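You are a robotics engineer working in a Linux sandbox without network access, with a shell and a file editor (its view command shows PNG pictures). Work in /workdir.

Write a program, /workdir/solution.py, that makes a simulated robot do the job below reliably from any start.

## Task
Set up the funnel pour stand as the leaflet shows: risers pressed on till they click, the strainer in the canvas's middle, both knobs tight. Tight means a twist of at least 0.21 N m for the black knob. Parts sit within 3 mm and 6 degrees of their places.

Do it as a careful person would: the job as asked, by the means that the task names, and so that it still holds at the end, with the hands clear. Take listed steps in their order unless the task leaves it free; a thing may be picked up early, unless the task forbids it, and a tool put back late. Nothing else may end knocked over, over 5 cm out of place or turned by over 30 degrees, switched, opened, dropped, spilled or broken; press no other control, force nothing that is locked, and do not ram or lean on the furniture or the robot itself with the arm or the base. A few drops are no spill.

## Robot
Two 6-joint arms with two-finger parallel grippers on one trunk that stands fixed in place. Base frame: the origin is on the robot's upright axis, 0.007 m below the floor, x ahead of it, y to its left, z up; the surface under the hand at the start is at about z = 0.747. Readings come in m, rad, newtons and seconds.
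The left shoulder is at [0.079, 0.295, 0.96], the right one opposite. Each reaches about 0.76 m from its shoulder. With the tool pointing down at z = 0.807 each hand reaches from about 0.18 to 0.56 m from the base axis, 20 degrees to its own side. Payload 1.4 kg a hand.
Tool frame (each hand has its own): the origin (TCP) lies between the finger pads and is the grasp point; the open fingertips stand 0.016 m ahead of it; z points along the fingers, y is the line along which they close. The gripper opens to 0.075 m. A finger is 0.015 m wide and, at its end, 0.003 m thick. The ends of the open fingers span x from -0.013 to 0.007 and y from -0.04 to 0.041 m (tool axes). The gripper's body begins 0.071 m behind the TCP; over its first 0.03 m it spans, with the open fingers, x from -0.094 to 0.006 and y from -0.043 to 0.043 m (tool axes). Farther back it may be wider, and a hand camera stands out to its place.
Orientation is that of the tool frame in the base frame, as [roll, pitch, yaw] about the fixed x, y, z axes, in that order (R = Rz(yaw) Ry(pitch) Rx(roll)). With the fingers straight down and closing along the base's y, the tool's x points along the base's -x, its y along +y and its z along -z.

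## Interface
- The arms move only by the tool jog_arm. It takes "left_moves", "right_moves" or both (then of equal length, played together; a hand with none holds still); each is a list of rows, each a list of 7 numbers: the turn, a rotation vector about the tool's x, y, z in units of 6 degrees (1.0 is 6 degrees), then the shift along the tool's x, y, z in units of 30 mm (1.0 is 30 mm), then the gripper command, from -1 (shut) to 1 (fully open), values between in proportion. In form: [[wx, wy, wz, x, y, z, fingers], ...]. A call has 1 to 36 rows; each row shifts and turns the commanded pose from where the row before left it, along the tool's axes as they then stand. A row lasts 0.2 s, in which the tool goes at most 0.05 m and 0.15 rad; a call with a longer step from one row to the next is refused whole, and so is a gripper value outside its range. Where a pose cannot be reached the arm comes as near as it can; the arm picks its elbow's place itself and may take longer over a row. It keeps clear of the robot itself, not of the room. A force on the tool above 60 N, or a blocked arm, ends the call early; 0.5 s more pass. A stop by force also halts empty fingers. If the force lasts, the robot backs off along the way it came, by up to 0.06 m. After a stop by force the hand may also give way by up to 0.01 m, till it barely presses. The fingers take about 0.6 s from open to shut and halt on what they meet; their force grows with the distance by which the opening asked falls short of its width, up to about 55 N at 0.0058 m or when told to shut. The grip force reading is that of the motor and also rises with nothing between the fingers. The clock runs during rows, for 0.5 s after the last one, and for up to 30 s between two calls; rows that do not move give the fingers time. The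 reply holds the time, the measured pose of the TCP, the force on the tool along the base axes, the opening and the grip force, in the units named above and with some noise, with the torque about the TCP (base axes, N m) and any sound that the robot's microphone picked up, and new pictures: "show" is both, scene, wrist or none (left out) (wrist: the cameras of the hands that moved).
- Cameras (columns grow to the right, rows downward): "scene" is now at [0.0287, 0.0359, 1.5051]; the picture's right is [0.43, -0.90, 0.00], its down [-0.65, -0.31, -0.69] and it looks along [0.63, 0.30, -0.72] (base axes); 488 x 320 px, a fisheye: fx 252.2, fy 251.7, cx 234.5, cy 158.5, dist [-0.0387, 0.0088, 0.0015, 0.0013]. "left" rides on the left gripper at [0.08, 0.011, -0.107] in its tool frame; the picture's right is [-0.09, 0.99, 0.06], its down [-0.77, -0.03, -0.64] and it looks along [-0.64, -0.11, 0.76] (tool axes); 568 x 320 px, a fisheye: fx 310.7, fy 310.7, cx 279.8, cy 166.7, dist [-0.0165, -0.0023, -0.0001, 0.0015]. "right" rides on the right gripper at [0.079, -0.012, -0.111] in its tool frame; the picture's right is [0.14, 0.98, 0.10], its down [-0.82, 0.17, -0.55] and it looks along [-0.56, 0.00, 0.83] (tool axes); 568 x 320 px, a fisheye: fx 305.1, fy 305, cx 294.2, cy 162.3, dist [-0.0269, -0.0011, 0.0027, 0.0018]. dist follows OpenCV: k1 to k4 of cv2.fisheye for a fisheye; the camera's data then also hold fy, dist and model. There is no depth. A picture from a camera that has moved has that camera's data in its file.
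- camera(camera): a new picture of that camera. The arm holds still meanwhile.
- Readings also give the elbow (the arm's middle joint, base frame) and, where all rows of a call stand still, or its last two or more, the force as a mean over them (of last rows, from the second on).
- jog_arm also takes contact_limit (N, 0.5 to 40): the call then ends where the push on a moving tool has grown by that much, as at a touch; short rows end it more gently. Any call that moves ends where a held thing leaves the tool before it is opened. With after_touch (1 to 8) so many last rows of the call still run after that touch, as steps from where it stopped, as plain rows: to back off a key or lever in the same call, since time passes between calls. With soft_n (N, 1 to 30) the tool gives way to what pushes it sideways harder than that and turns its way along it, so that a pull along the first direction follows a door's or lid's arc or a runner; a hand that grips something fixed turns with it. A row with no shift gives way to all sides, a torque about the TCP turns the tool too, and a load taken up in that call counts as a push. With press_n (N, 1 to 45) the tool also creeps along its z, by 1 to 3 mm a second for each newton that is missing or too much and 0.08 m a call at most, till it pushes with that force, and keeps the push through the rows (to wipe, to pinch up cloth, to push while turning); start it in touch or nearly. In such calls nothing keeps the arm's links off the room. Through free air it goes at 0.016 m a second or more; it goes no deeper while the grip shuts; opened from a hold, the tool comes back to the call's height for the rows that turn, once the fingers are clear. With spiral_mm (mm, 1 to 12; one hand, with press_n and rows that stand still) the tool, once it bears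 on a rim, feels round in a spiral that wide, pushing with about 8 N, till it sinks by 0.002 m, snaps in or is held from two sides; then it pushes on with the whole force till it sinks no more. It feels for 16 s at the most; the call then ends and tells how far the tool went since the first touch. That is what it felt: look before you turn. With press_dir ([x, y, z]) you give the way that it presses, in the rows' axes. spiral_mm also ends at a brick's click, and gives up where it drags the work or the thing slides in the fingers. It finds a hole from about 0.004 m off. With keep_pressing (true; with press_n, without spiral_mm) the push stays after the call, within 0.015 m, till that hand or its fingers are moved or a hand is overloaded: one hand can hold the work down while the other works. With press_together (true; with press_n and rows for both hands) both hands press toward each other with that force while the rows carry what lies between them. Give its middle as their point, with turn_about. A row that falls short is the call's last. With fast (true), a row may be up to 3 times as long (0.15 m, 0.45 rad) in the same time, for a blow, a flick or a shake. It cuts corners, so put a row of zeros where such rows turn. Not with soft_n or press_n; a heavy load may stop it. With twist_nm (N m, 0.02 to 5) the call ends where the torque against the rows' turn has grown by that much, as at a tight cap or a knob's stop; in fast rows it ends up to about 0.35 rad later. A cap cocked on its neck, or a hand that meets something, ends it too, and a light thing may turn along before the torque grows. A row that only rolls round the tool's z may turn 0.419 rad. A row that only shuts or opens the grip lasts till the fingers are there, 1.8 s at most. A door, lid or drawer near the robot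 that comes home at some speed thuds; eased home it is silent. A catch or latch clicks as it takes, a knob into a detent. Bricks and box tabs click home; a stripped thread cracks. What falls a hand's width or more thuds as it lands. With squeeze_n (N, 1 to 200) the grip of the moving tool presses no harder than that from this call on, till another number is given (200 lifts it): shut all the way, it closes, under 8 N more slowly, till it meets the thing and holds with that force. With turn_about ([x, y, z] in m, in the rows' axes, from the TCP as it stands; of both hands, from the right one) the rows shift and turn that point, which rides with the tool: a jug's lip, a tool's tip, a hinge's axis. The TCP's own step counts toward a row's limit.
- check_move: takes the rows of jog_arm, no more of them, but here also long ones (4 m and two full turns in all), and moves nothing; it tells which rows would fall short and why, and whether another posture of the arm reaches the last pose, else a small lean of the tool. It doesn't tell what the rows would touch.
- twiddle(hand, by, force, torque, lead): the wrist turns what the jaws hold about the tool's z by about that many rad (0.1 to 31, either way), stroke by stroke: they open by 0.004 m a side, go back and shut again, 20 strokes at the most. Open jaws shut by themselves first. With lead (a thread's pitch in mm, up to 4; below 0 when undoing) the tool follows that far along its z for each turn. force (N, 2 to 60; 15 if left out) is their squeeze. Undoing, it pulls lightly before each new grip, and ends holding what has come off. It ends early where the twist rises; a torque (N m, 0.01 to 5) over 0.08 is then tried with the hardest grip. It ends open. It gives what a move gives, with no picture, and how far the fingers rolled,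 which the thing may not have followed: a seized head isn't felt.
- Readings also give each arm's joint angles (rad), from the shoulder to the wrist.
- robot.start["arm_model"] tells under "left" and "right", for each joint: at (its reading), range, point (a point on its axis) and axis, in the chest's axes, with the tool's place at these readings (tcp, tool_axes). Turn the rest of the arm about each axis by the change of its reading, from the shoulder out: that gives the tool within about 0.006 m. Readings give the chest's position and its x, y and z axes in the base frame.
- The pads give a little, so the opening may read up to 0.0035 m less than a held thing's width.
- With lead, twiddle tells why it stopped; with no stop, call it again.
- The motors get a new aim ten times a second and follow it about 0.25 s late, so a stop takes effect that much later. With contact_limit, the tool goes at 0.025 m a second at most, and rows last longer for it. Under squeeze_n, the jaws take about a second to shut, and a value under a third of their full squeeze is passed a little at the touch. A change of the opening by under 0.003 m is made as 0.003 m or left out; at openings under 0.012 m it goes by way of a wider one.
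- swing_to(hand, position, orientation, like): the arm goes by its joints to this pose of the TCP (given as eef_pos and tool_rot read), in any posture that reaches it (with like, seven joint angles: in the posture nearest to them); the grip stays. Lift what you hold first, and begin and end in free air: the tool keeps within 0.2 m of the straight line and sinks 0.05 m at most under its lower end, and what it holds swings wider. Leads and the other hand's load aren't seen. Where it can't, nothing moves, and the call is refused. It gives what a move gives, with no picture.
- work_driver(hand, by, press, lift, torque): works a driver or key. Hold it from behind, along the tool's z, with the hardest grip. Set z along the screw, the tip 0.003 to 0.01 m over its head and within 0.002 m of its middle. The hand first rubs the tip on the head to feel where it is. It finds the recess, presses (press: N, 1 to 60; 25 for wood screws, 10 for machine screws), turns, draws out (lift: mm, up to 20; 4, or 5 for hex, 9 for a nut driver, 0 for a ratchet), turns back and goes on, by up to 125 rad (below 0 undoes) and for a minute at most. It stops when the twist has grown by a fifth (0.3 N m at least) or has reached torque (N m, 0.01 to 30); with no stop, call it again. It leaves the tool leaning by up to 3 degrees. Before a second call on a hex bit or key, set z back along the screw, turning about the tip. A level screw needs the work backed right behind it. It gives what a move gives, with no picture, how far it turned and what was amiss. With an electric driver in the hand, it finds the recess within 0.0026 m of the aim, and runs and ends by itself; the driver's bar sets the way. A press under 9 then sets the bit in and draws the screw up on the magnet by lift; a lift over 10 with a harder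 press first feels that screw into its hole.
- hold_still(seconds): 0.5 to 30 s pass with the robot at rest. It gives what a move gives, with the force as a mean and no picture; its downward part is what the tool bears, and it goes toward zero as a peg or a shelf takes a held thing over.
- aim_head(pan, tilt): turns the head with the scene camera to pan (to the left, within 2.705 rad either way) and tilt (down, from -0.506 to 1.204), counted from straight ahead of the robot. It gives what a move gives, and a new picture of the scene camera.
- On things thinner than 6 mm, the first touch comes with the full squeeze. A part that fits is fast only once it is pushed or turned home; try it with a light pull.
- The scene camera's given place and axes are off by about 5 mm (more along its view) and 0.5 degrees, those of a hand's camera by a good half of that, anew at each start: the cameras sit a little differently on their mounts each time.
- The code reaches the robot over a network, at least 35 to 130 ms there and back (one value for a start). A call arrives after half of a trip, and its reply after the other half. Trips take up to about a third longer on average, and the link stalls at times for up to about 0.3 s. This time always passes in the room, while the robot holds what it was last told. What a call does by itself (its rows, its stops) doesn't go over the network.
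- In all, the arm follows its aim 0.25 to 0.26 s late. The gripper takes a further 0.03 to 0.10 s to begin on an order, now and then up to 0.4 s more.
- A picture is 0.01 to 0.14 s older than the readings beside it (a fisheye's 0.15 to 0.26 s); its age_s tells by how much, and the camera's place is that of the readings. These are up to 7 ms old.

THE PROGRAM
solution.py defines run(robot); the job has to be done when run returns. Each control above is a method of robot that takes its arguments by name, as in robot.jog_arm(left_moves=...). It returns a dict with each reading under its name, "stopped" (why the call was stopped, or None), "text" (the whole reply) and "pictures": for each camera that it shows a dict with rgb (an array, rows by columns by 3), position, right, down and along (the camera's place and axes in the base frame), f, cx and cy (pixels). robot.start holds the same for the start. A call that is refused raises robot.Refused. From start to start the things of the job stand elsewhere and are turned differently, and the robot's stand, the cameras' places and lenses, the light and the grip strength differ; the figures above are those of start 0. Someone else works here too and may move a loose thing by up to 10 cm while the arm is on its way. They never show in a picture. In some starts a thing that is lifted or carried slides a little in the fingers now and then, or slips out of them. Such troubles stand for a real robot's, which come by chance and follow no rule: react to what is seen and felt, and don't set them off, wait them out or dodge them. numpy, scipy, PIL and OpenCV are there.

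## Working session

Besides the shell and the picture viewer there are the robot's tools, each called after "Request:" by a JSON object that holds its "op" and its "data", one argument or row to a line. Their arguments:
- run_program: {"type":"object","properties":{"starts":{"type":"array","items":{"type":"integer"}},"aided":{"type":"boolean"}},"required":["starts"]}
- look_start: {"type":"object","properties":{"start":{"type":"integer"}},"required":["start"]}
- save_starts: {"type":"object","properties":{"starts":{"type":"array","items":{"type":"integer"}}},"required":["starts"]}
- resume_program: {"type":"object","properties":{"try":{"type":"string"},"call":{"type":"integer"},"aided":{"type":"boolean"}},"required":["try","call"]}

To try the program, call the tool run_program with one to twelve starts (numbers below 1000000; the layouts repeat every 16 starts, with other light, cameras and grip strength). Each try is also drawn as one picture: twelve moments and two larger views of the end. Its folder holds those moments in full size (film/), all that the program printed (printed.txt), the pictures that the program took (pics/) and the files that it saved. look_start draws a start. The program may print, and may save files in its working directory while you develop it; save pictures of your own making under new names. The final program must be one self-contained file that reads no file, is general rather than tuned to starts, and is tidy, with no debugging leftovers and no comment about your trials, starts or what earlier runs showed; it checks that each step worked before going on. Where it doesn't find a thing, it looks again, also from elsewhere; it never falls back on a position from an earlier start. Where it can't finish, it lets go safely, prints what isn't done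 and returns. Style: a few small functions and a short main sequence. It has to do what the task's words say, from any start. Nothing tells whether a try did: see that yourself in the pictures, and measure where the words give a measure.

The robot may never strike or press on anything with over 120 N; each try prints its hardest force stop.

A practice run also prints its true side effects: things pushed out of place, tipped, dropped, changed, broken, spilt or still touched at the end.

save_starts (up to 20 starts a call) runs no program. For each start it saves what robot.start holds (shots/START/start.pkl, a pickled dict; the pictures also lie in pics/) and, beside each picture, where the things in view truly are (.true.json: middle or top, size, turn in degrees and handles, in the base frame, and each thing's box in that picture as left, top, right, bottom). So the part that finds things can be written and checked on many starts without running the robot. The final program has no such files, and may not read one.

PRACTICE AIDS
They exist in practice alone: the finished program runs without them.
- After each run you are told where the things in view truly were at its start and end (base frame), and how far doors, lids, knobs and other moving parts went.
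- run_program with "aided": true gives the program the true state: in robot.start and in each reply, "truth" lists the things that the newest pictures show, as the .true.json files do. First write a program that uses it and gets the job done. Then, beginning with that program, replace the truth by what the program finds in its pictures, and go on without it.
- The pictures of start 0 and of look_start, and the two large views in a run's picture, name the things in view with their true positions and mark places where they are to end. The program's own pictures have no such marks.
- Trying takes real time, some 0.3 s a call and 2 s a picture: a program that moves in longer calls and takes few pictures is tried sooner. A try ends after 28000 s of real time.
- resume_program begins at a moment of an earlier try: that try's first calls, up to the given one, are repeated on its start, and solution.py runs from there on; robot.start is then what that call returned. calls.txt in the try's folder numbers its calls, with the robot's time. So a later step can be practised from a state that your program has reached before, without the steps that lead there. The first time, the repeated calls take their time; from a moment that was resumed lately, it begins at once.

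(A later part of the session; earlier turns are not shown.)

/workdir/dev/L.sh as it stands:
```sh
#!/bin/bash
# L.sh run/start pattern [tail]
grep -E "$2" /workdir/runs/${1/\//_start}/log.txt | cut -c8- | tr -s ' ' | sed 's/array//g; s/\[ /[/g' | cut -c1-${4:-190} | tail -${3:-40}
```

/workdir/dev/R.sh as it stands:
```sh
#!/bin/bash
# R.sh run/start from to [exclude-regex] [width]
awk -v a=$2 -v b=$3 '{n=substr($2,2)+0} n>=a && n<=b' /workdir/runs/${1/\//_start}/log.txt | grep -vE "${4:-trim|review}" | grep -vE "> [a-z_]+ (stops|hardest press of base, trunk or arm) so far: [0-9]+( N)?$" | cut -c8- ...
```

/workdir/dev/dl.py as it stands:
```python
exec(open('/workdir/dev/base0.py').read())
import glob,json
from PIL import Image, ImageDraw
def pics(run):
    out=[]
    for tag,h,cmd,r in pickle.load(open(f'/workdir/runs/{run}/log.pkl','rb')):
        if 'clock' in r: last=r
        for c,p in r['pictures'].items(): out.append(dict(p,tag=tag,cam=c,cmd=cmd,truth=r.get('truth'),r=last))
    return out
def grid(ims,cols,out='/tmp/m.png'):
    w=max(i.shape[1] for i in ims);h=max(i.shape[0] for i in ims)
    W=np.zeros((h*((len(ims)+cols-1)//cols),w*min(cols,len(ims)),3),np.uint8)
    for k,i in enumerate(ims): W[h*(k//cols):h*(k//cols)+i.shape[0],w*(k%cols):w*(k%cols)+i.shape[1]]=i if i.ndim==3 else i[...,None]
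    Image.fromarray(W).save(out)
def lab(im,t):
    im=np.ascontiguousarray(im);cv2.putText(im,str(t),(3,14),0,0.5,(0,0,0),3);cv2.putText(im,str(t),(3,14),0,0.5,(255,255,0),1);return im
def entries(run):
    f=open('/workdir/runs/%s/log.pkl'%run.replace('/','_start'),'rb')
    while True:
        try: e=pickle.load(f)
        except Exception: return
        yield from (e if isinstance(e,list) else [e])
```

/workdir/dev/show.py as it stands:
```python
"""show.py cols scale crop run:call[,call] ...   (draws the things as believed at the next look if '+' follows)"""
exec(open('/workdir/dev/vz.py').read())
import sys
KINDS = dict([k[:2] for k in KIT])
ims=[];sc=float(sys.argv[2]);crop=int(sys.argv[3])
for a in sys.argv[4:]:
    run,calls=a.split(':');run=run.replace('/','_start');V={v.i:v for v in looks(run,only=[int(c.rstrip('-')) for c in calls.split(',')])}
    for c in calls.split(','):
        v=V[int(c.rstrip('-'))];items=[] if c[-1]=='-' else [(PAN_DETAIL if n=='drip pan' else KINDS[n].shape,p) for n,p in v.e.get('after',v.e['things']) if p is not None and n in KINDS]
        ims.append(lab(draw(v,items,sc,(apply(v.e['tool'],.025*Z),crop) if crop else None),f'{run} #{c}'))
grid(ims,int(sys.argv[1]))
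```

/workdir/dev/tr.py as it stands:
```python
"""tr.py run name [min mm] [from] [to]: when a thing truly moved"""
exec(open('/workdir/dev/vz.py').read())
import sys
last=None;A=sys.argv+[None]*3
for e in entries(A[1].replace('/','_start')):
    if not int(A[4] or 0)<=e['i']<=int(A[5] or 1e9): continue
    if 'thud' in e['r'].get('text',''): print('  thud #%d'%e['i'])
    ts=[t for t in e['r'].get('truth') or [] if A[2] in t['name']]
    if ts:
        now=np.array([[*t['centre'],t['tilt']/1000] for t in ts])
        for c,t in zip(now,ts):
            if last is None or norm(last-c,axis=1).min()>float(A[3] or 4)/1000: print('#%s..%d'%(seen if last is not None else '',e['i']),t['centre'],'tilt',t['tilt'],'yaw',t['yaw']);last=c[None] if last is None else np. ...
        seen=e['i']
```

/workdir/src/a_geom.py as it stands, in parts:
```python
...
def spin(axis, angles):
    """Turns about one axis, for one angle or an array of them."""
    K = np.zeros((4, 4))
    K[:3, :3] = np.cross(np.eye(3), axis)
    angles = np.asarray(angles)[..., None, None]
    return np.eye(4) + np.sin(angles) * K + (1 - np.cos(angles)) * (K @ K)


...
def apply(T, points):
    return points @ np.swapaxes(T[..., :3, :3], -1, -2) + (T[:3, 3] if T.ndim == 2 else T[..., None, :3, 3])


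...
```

```bash
cd /workdir && python3 dev/show.py 3 1.1 0 057/40:423,426,429 057/35:410,416,419 057/38:106,110,113; cat > /tmp/t2.py <<'E'
exec(open('/workdir/dev/vz.py').read())
np.set_printoptions(precision=3,suppress=True,linewidth=200)
for run,a,b,name in ('057_start40',429,438,'teal funnel'),('057_start35',419,425,'teal funnel'),('057_start38',103,112,'white funnel'),('057_start50',116,120,'white funnel'),('057_start26',58,62,'teal funnel'):
    print(run)
    for e in entries(run):
        if e['i']>b: break
        if e['i']<a: continue
        r=e['r']
        if 'things' in e: print('   believed',apply(dict(e['things'])[name],.033*Z))
        if 'right_eef_pos' in r and e['n']=='jog_arm':
            o=r['right_tool_rot'];T=spin(Z,o[2])@spin(Y,o[1])@spin(X,o[0])
            print(e['i'],list(e['k'])[0],r['right_eef_pos'],'x',T[:3,0],'z',T[:3,2],[t['centre'] for t in r['truth'] if t['name']==name])
E
python3 /tmp/t2.py
```

```text
057_start40
   believed [ 0.426 -0.568  0.779]
430 right_moves [0.3803, -0.5041, 0.7838] x [ 0.077  0.954 -0.291] z [ 0.027 -0.294 -0.956] [[0.433, -0.563, 0.777]]
431 right_moves [0.3802, -0.5075, 0.7747] x [ 0.073  0.955 -0.287] z [ 0.028 -0.29  -0.957] [[0.433, -0.563, 0.777]]
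432 right_moves [0.3792, -0.5081, 0.7696] x [ 0.071  0.954 -0.291] z [ 0.021 -0.293 -0.956] [[0.433, -0.563, 0.777]]
433 right_moves [0.3815, -0.512, 0.7677] x [ 0.075  0.948 -0.308] z [ 0.026 -0.311 -0.95 ] [[0.433, -0.563, 0.777]]
434 right_moves [0.3806, -0.5102, 0.7655] x [ 0.069  0.952 -0.298] z [ 0.024 -0.301 -0.953] [[0.433, -0.563, 0.777]]
435 right_moves [0.3813, -0.5099, 0.7648] x [ 0.075  0.952 -0.296] z [ 0.025 -0.298 -0.954] [[0.433, -0.563, 0.777]]
436 right_moves [0.382, -0.5098, 0.7637] x [ 0.076  0.953 -0.293] z [ 0.025 -0.295 -0.955] [[0.434, -0.563, 0.777]]
437 right_moves [0.3824, -0.5092, 0.7674] x [ 0.08   0.953 -0.293] z [ 0.028 -0.296 -0.955] [[0.436, -0.607, 0.761]]
438 right_moves [0.3815, -0.5083, 0.7675] x [ 0.078  0.954 -0.289] z [ 0.025 -0.291 -0.956] [[0.387, -0.832, 0.021]]
057_start35
   believed [ 0.279 -0.424  0.78 ]
420 right_moves [0.2619, -0.3331, 0.7796] x [-0.642  0.762 -0.078] z [ 0.093 -0.023 -0.995] [[0.287, -0.41, 0.774]]
421 right_moves [0.2635, -0.3338, 0.7714] x [-0.638  0.766 -0.084] z [ 0.096 -0.029 -0.995] [[0.287, -0.41, 0.774]]
422 right_moves [0.2645, -0.3335, 0.7684] x [-0.633  0.77  -0.08 ] z [ 0.095 -0.025 -0.995] [[0.287, -0.411, 0.774]]
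423 right_moves [0.2612, -0.3327, 0.7642] x [-0.636  0.769 -0.065] z [ 0.078 -0.02  -0.997] [[0.292, -0.417, 0.774]]
424 right_moves [0.2607, -0.3327, 0.7614] x [-0.638  0.768 -0.061] z [ 0.072 -0.019 -0.997] [[0.295, -0.422, 0.774]]
425 right_moves [0.261, -0.3327, 0.7572] x [-0.643  0.763 -0.058] z [ 0.073 -0.014 -0.997] [[0.38, -0.562, 0.035]]
057_start38
   believed [ 0.68  -0.014  0.77 ]
104 left_moves [0.1616, -0.5421, 1.0011] x [-0.462  0.887 -0.004] z [-0.001 -0.005 -1.   ] [[0.303, -0.143, 0.771]]
   believed [ 0.68  -0.014  0.77 ]
107 left_moves [0.1616, -0.542, 1.0011] x [-0.462  0.887 -0.004] z [-0.001 -0.005 -1.   ] [[0.303, -0.143, 0.771]]
108 left_moves [0.1616, -0.542, 1.0011] x [-0.462  0.887 -0.004] z [-0.001 -0.005 -1.   ] [[0.303, -0.143, 0.771]]
   believed [ 0.68  -0.014  0.77 ]
111 left_moves [0.1616, -0.542, 1.0011] x [-0.462  0.887 -0.004] z [-0.001 -0.005 -1.   ] [[0.286, -0.172, 0.761]]
057_start50
116 right_moves [0.7342, -0.3438, 0.8366] x [-0.06  -0.86   0.507] z [ 0.743 -0.378 -0.553] [[0.723, -0.312, 0.782]]
   believed [ 0.789 -0.346  0.762]
119 right_moves [0.7326, -0.3303, 0.8376] x [0.187 0.893 0.409] z [ 0.71   0.165 -0.685] [[0.731, -0.294, 0.765]]
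120 right_moves [0.7327, -0.33, 0.8361] x [0.184 0.893 0.411] z [ 0.718  0.164 -0.677] [[0.731, -0.294, 0.765]]
057_start26
58 left_moves [0.1608, -0.5413, 1.0011] x [-0.454  0.891 -0.012] z [ 0.    -0.013 -1.   ] [[0.704, -0.355, 0.779]]
59 left_moves [0.1608, -0.5414, 1.0011] x [-0.454  0.891 -0.012] z [ 0.    -0.013 -1.   ] [[0.704, -0.355, 0.779]]
61 right_moves [0.6696, -0.3833, 0.8699] x [0.112 0.76  0.64 ] z [ 0.589  0.468 -0.659] [[0.777, -0.409, 0.761]]
```

View /tmp/m.png

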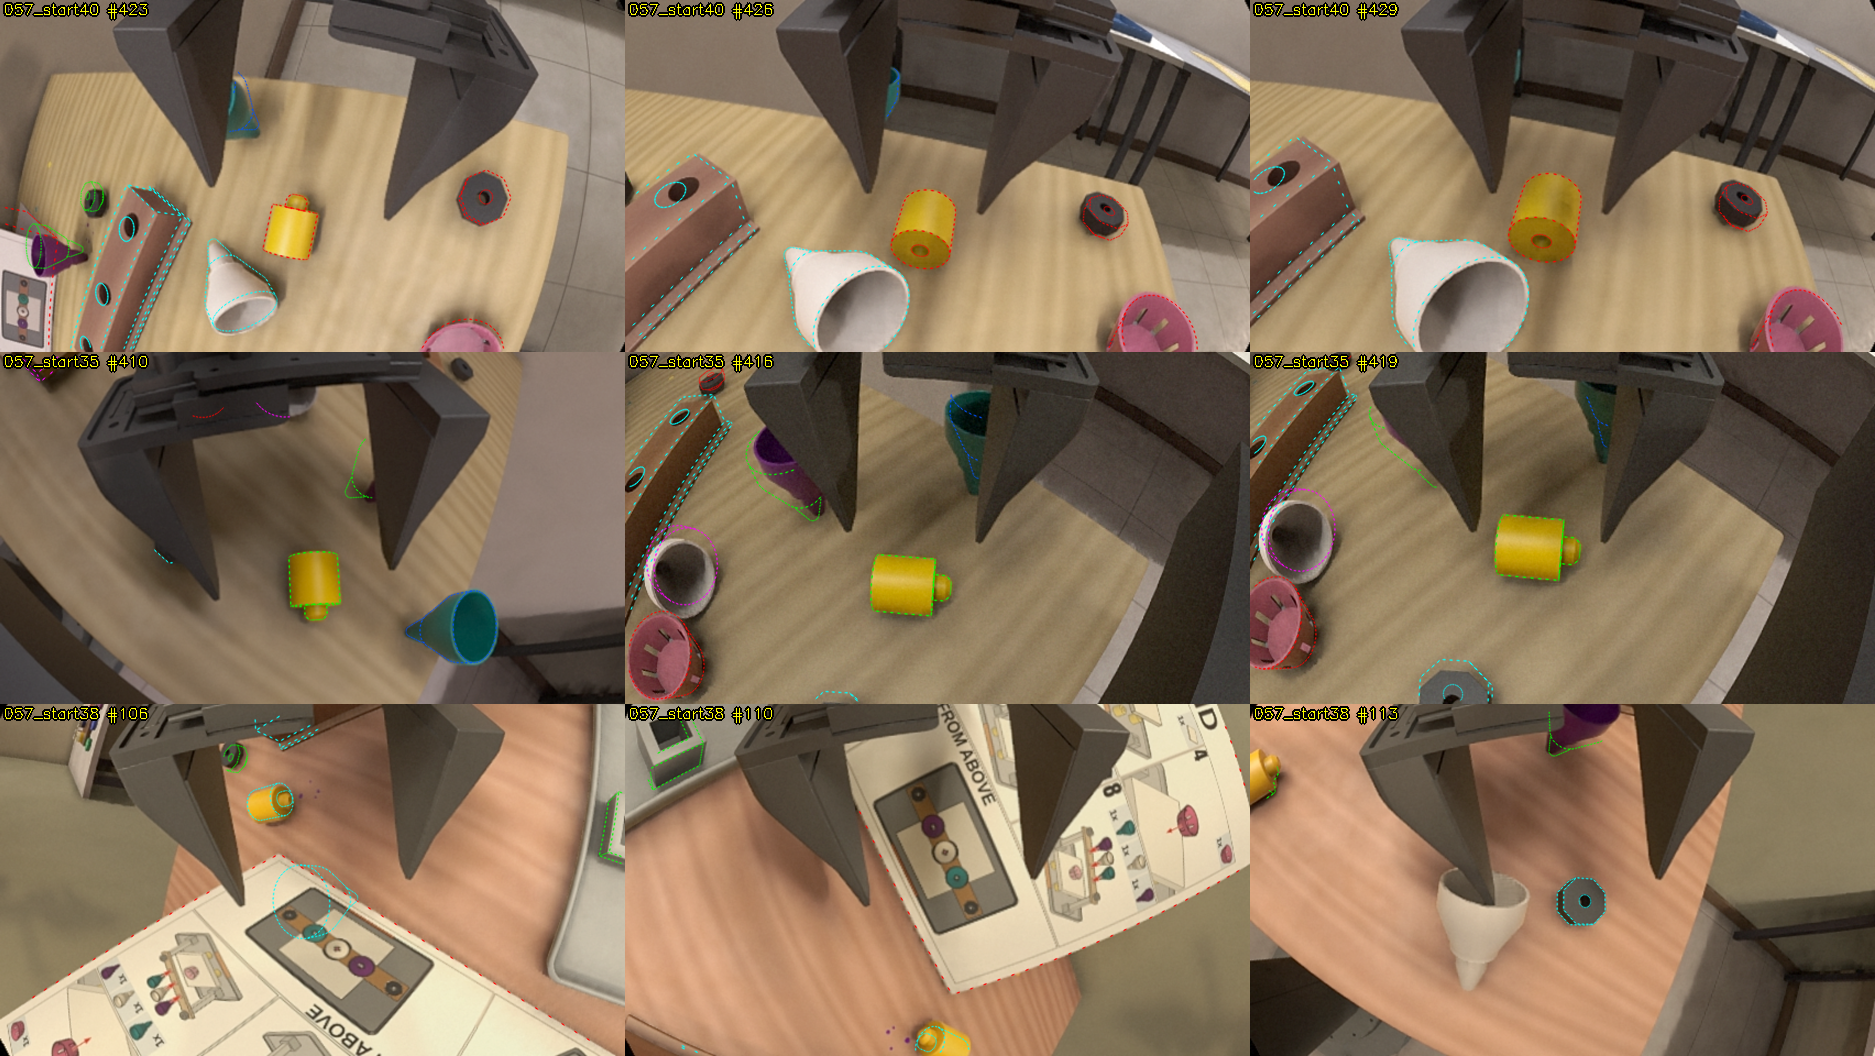

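```bash
cd /workdir && python3 dev/tr.py 057/26 "post" 2 815 1750 | head -20; python3 dev/tr.py 057/35 "post" 2 840 1530 | head -30; dev/L.sh 057/26 "pull |tight |arc |felt.*14[0-9]\.|SETB" 40 150 | head -12;  dev/R.sh 057/35 907 1500 "trim|review|cross|anchor|stroke|hold|side|refit|table|grasp" 150 | head -50
```

```text
#..815 [0.293, 0.295, 0.756] tilt 90 yaw 88.0
#..840 [0.413, 0.198, 0.819] tilt 0 yaw -92.0
#923 felt [0. 0. 0.] [0.5 1.7 -1.6 -0.6 3. 1.5] TRUE [-0.3 3.1 144. ] tilt 5 yaw -180 ERR [0.1 -1.3 -1.5]
#1003 arc 5 [1.8 1. 1. 1.6 inf inf inf inf inf inf inf inf inf inf inf inf]
#1021 felt [0. 0. 0.] [0.1 1.1 4.5 -4.8 4.9 0. ] TRUE [125.6 1.8 149. ] tilt 1 yaw -45 ERR [-0.5 -0.7 -0. ]
#1028 pull 12.149 0.182 0.661 TRUE [124.9 -1.1 161. ] tilt 0 yaw -90 ERR [3.7 0. 1.1] TRUE [-1. 0.2 139. ] tilt 3 yaw -180 ERR [1. -0.2 -4.5]
#1368 tight 4.844 0.130 [0.14, 0.12, 0.15, 0.24, 0.47, 0.6] TRUE [124.9 -1.1 143. ] tilt 0 yaw 6 ERR [1.7 -0.5 1. ]
#1430 SETBACK knob the fingers missed the knob
#1504 arc 9 [0. 0. 0.1 0. 1.7 inf inf inf inf inf inf inf inf inf inf 0.4]
#1521 felt [0. 0. 0.] [1.1 1.1 5.4 -11.7 4.7 1.3] TRUE [-123.7 1.9 149. ] tilt 1 yaw 0 ERR [-0.1 -0.7 0.9]
#1527 pull 10.727 0.292 0.390 TRUE [-126.4 -0.6 159. ] tilt 1 yaw -90 ERR [1. -1.2 2.1] TRUE [-0.2 -1. 143. ] tilt 0 yaw -180 ERR [0.2 1. -8.5]
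#1728 tight 4.656 0.130 [0.14, 0.13, 0.23, 0.41, 0.64, 0.73] TRUE [-124.4 -1. 143. ] tilt 1 yaw 44 ERR [-0.4 0. 3.9]
#1992 SETBACK teal funnel the fingers missed the teal funnel
#2064 SETBACK teal funnel the teal funnel isn't to be found
#907 check bridge 0.605 0.617 2.338 [-0.2 -0.8 -0.9 -8.4 2.1 -1.9] TRUE [0. -1. 133.] tilt 0 yaw 179 ERR [-1.9 1.5 2.8]
#907 DONE bridge TRUE [0. -1. 133.] tilt 0 yaw 179 ERR [-0. 1. 1.5]
#907 SNAP bridge
#910 locate knob 0.637 (([-3.1, 1.5, -0.8]), ([0., 0., 1.]))
#910 plan knob take [0.1 2.6] put [8.3 0. ] total 6.211 spot 2 arm 0 grip 11 0.086 [-0.2 -0.2 -1. ] [-0.3 0. -1. ] [0.3 -0.2 0.8]
#927 gripped 0.029 0.029
#929 plan knob take [0. inf] put [8.3 0. ] total 6.131 spot 2 arm 0 grip 16 0.000 [-0.2 -0.2 -1. ] [-0.3 0. -1. ] [0.3 -0.2 0.8]
#944 locate knob 0.674 (([1.2, -1.1, 1.3]), ([-0., 0., 1.]))
#944 plan knob take [0. 0.] put [8.3 0. ] total 0.047 spot 0 arm 1 grip 10 0.026 [-0.1 -0.1 -1. ] [-0. -0.1 -1. ] [0.4 0.2 0.9]
#964 gripped 0.029 0.029
#966 plan knob take [inf 0.] put [8.3 0. ] total 0.016 spot 0 arm 1 grip 16 0.000 [-0.1 -0.1 -1. ] [-0. -0.1 -1. ] [0.4 0.2 0.9]
#966 arc 9 [0. 0. 0.4 1.5 inf inf 1.8 0.6 0. 0. 2.2 inf inf inf inf inf]
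#968 watch 81 64 7.756 9.236 0.453
#972 line [2.4 -0.1 28.8 -11.5 2.8 3.2]
#976 line [0.2 0. 15.9 0.4 -0.8 -2. ]
#984 felt [0. 0. 0.] [0.6 1.9 5.2 -19.4 7.4 -1. ] TRUE [-124.1 1.8 149. ] tilt 1 yaw 67 ERR [-0.3 0.2 0.7]
#989 pull 12.623 0.257 0.562 TRUE [-126. -1.2 161. ] tilt 1 yaw -23 ERR [1.8 2.4 1.2] TRUE [0. -2. 139.] tilt 3 yaw 180 ERR [-0. 2. -4.5]
#1173 tight 4.656 0.110 [0.09, 0.16, 0.15, 0.31, 0.5, 0.58] TRUE [-125. -0.2 143. ] tilt 0 yaw 112 ERR [-1.6 -0.8 1.5]
#1176 DONE knob TRUE [-125. -0.2 143. ] tilt 0 yaw 114 ERR [0. 0.2 1.5]
#1176 SNAP knob
#1181 locate knob 0.629 (([0.6, -1.4, 0.6]), ([-0., 0., 1.]))
#1181 plan knob take [0.1 inf] put [0. 0.8] total 0.309 spot 0 arm 0 grip 7 0.137 [0.2 -0.1 -1. ] [-0.2 0.2 -1. ] [0.4 -0.1 0.9]
#1198 gripped 0.029 0.029
#1200 plan knob take [0. inf] put [0. 0.8] total 1.318 spot 0 arm 0 grip 16 0.000 [0.2 -0.1 -1. ] [0. 0.3 -1. ] [0.4 -0.1 0.9]
#1200 arc 13 [0. 0. 1. 1.3 1.3 1.4 1.3 0.1 inf inf inf inf inf inf 1. 0. ]
#1202 watch 81 0 3.187 3.187 -0.050
#1206 line [-0.5 -5.7 27.2 -3.2 -7.9 -7.2]
#1214 line [-0.7 -1. 15.3 -0.3 -5.2 0.2]
#1226 felt [0. 0. 0.] [-0.8 0.3 4.4 -13. -14.1 1.3] TRUE [125. 0.2 149. ] tilt 1 yaw 22 ERR [-0.9 0.3 -0.1]
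#1231 pull 11.772 0.307 0.211 TRUE [127.1 -2.8 159. ] tilt 1 yaw -112 ERR [-1.3 1. 2.8] TRUE [1. -2. 143.] tilt 1 yaw 180 ERR [-1. 2. -8.5]
#1241 felt [1.5 0.8 0. ] [-0.6 1.4 4.5 -9.8 -10.7 2. ] TRUE [125. 0.2 149. ] tilt 1 yaw 22 ERR [-0.7 1.3 0. ]
#1246 pull 12.274 0.304 0.249 TRUE [127.1 -2.8 159. ] tilt 1 yaw -112 ERR [-1.5 1.2 3.3] TRUE [1. -1. 143.] tilt 1 yaw 180 ERR [-1. 1. -8.5]
#1252 felt [-1.5 -0.8 0. ] [0.4 -0.7 4.8 -9.5 -9.9 -1.3] TRUE [125. -0.8 148. ] tilt 0 yaw 22 ERR [0.3 0.2 1.3]
#1257 pull 12.195 0.301 0.236 TRUE [127.1 -2.8 159. ] tilt 1 yaw -112 ERR [-1.2 0.6 3.2] TRUE [1. -2. 144.] tilt 1 yaw 180 ERR [-1. 2. -9.5]
#1259 watch 81 0 3.189 3.189 -0.056
#1263 line [1.1 -5.6 31.9 -12.2 -10.8 -7.5]
#1274 line [3.5 -4.8 30.6 0.9 -8.5 1.9]
#1285 line [2.9 -4.5 30.8 1.4 0.7 -9. ]
#1296 line [2.3 -2.8 33.7 -7.1 -5.4 -13.6]
#1307 line [-0.1 -6.4 41.3 0.5 3.2 -20.8]
#1316 SETBACK knob the knob doesn't get over its place
#1325 stand 0.409 0.408 [-7.1 5.4 1.3 1.9 3.2 0.5] False
#1326 plan knob take [0. inf] put [0. 0.9] total 1.234 spot 0 arm 0 grip 16 0.000 [-0.1 0.1 -1. ] [0. 0.3 -1. ] [0.4 -0.1 0.9]
#1326 arc 13 [0. 0. 0.9 1.3 1.3 1.4 1.3 0. inf inf inf inf inf inf 0.9 0. ]
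#1328 watch 81 7 3.681 7.347 0.177
#1332 line [9.6 -0. 27.1 -4.7 -20.4 5. ]
#1343 line [5.3 0.3 23. 13.3 -19.4 3.1]
#1354 line [1. -0.3 20.5 4.4 -4.2 -6.6]
#1366 felt [0. 0. 0.] [-1.3 0.8 -3. -30. -30.4 1.5] TRUE [121. 1.1 148. ] tilt 2 yaw 22 ERR [2.4 -0.1 -6.5]
#1371 pull 10.949 0.106 0.170 TRUE [127.1 -1.8 158. ] tilt 1 yaw -112 ERR [0.9 0.8 -4.6] TRUE [22.8 68.4 135. ] tilt 4 yaw 146 ERR [-22.8 -68.4 -0.5]Traceback (most recent call last):
  File "/workdir/dev/tr.py", line 12, in <module>
    if last is None or norm(last-c,axis=1).min()>float(A[3] or 4)/1000: print('#%s..%d'%(seen if last is not None else '',e['i']),t['centre'],'tilt',t['tilt'],'yaw',t['yaw']);last=c[None] if last is None else np.vstack([last,c])
                                                                                         ^^^^
NameError: name 'seen' is not defined. Did you mean: 'sweep'?
Traceback (most recent call last):
  File "/workdir/dev/tr.py", line 12, in <module>
    if last is None or norm(last-c,axis=1).min()>float(A[3] or 4)/1000: print('#%s..%d'%(seen if last is not None else '',e['i']),t['centre'],'tilt',t['tilt'],'yaw',t['yaw']);last=c[None] if last is None else np.vstack([last,c])
                                                                                         ^^^^
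NameError: name 'seen' is not defined. Did you mean: 'sweep'?
```

```bash
cd /workdir && sed -i 's/^last=None;/last=None;seen=0;/' dev/tr.py; grep -h " pull " runs/05[2-7]_start*/log.txt | sed -E 's/.* pull //; s/ERR \[[^]]*\]//g; s/\[ +/[/g' | tr -s ' ' | awk '{gsub(/\]/,"",$15); printf "%d:%s/%s/z%s/t%s  ", $1,substr($2,3,2),substr($3,3,2),$15,$17}'; echo; echo; dev/R.sh 057/38 835 1105 "trim|review|cross|anchor|hold|side|refit|table|grasp|felt" 150 | head -50
```

```text
12:34/56/z0./ttilt  11:24/36/z-2./ttilt  10:19/60/z-1.9/t]  14:15/18/z-1.7/t]  11:20/54/z-1.1/t]  12:27/28/z-1.1/t]  11:25/63/z0.3/t]  13:12/54/z-3./t]  11:20/62/z139./t3  12:24/40/z142./t2  13:20/51/z-2./ttilt  8:12/64/z-2.1/t]  13:27/58/z-1./t]  7:35/56/z-4.2/t]  12:29/58/z140./t3  6:21/63/z136./t1  12:15/56/z-1./t]  9:15/29/z0./ttilt  13:21/59/z-1./t]  7:11/60/z-4.2/t]  12:16/53/z-2./t]  12:24/28/z-2.1/t]  13:23/65/z140./t3  10:29/50/z138./t2  13:23/54/z0.2/t]  6:14/59/z1.7/t]  12:20/56/z-0./ttilt  17:47/21/z1./ttilt  15:52/23/z1./ttilt  16:52/20/z1./ttilt  12:15/32/z1.9/t]  9:23/62/z0./ttilt  7:21/61/z3.2/t]  13:23/51/z0.3/t]  10:15/36/z1.4/t]  12:19/52/z140./t3  9:18/56/z137./t2  10:22/51/z-0./ttilt  4:53/58/z-1.4/t]  12:16/58/z-2./t]  12:22/19/z-1.4/t]  9:18/26/z-1.4/t]  9:25/61/z-0./ttilt  7:19/60/z2.1/t]  12:18/66/z0.2/t]  10:29/39/z-1./t]  11:23/58/z139./t2  8:15/58/z137./t2  12:25/56/z-2./ttilt  11:30/21/z-2./ttilt  12:30/24/z-1./ttilt  12:30/23/z-2./ttilt  10:10/17/z68.4/t]  9:22/59/z-1./t]  9:33/43/z-2.2/t]  13:22/59/z3.1/t]  12:25/34/z1.2/t]  13:17/63/z0./ttilt  14:10/17/z-1.1/t]  10:63/20/z1.2/t]  13:14/57/z-0./ttilt  12:21/35/z-1.9/t]  11:18/56/z-1./ttilt  11:47/25/z1./ttilt  10:48/31/z-0./ttilt  12:20/31/z-1./ttilt  14:14/63/z1./t]  9:19/32/z0.1/t]  14:11/58/z0./ttilt  9:25/49/z-2.2/t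]  

#835 corner [-1. -1. 0.] 13.118 TRUE [-119.4 6.2 24. ] tilt 7 yaw -180 ERR [-1.5 -1.2 -1. ]
#853 check post 0.455 0.505 2.184 [-1. 0.9 0.2 -2.4 -5.3 -4.3] TRUE [-124.3 0.4 8. ] tilt 0 yaw 180 ERR [-1.2 -1.1 0.4]
#853 DONE post TRUE [-124.3 0.4 8. ] tilt 0 yaw 180 ERR [-0.7 -0.4 0.5]
#853 SNAP post
#856 locate bridge 0.526 (([-0.6, -2.6, 0.4]), ([-0., 0., 1.]))
#856 plan bridge take [0.2 1.4] put [inf 1.4] total 3.372 spot 0 arm 1 grip 10 1.577 [-0.1 0.5 -0.9] [0.1 -0.5 -0.9] [0.5 0.2 0.9]
#857 TIGHT 1.846 (2, 7, ([-0.1, -0. ]), '0.007 99/102 apart 0.090')
#866 gripped 0.036 0.035
#868 plan bridge take [inf 0.] put [inf 1.4] total 1.659 spot 0 arm 1 grip 27 0.000 [-0.1 0.5 -0.9] [0.1 -0.5 -0.9] [0.5 0.2 0.9]
#871 watch 81 0 4.528 4.528 -0.301
#875 line [-3.4 0.7 43.2 -2.8 -6.5 5.3]
#879 line [0.9 -0.2 26.6 0.8 -5.3 -2.5]
#890 tapped [0. 0. 0.] [3.9 0.3 15.3 -17.9 -13.1 -6.1] TRUE [6.2 3.3 159. ] tilt 4 yaw -1 ERR [-1.7 -2. -0.8]
#911 tapped [0. 0. 0.] [2.8 0.5 -2.6 -13.5 -5. -4.4] TRUE [6. 2.4 142. ] tilt 4 yaw -1 ERR [-2.4 -1.1 -0.7]
#922 swung [-123.9 -1.2 -0.4 125.7 -1.9 14.1] TRUE [0.9 2.9 142. ] tilt 4 yaw -1 ERR [-1.5 -1.3 -0.6]
#936 swung [-124.5 -1. 0.8 125.1 -2. 13.8] TRUE [2.1 3.5 143. ] tilt 3 yaw -1 ERR [-2.2 -2.1 -1.2]
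#939 watch 81 0 3.994 3.994 -0.276
#943 line [-0.9 0.7 43.8 17.5 -13.9 -16.8]
#948 line [1. -0.3 24.6 -7. -8.7 -2.6]
#960 tapped [0. 0. 0.] [1.8 -0.3 -1.2 -34.8 -3.5 -12.1] TRUE [5.3 3.6 145. ] tilt 6 yaw -1 ERR [-2.8 -1.9 -2.2]
#976 swung [-127.6 -4. 15.6 122.4 -4.3 14.2] TRUE [4.9 5.8 150. ] tilt 1 yaw -1 ERR [-2.3 -1.8 -0.6]
#996 swung [-127.9 -3.8 16.1 122.1 -5.1 11.5] TRUE [4.9 5.8 150. ] tilt 1 yaw -1 ERR [-2.1 -1.5 -1.7]
#999 watch 81 0 3.996 3.996 -0.275
#1003 line [0.4 5.2 42.1 20.3 -11.7 -14.2]
#1007 line [0.6 0.3 26.1 -0.3 0.4 1.6]
#1025 tapped [0. 0. 0.] [2. 0.9 -1.1 -28.8 5.9 -9.5] TRUE [5.3 3.6 146. ] tilt 6 yaw -1 ERR [-2.4 -1.1 -1.9]
#1040 swung [-127.6 -4.3 15.8 122.3 -5.1 10.1] TRUE [4. 6.1 150. ] tilt 0 yaw 0 ERR [-1.4 -1.5 -2.5]
#1060 swung [-128.4 -4.5 15.3 121.6 -5.7 12.3] TRUE [4.9 5.8 150. ] tilt 1 yaw -1 ERR [-1.6 -0.9 -1.7]
#1063 watch 81 0 3.989 3.989 -0.272
#1067 line [-0.2 5.4 43.1 29.8 -12.1 -7.6]
#1072 line [0.2 -0.6 24.1 -5.7 -7.6 1.7]
#1084 tapped [0. 0. 0.] [1.9 0.4 -1.6 -26.9 -4. -10.8] TRUE [5.6 4.6 145. ] tilt 5 yaw -1 ERR [-3. -2.4 -2.7]
#1098 swung [-125.2 -2.6 0.1 124.4 -7.1 12.3] TRUE [3.3 7.4 142. ] tilt 4 yaw -1 ERR [-2.6 -2.6 -1.3]
#1103 > jog_arm stopped in row 10 (left hand): the held thing left the tool
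#1104 SETBACK bridge stopped in row 10 (left hand): the held thing left the tool
```

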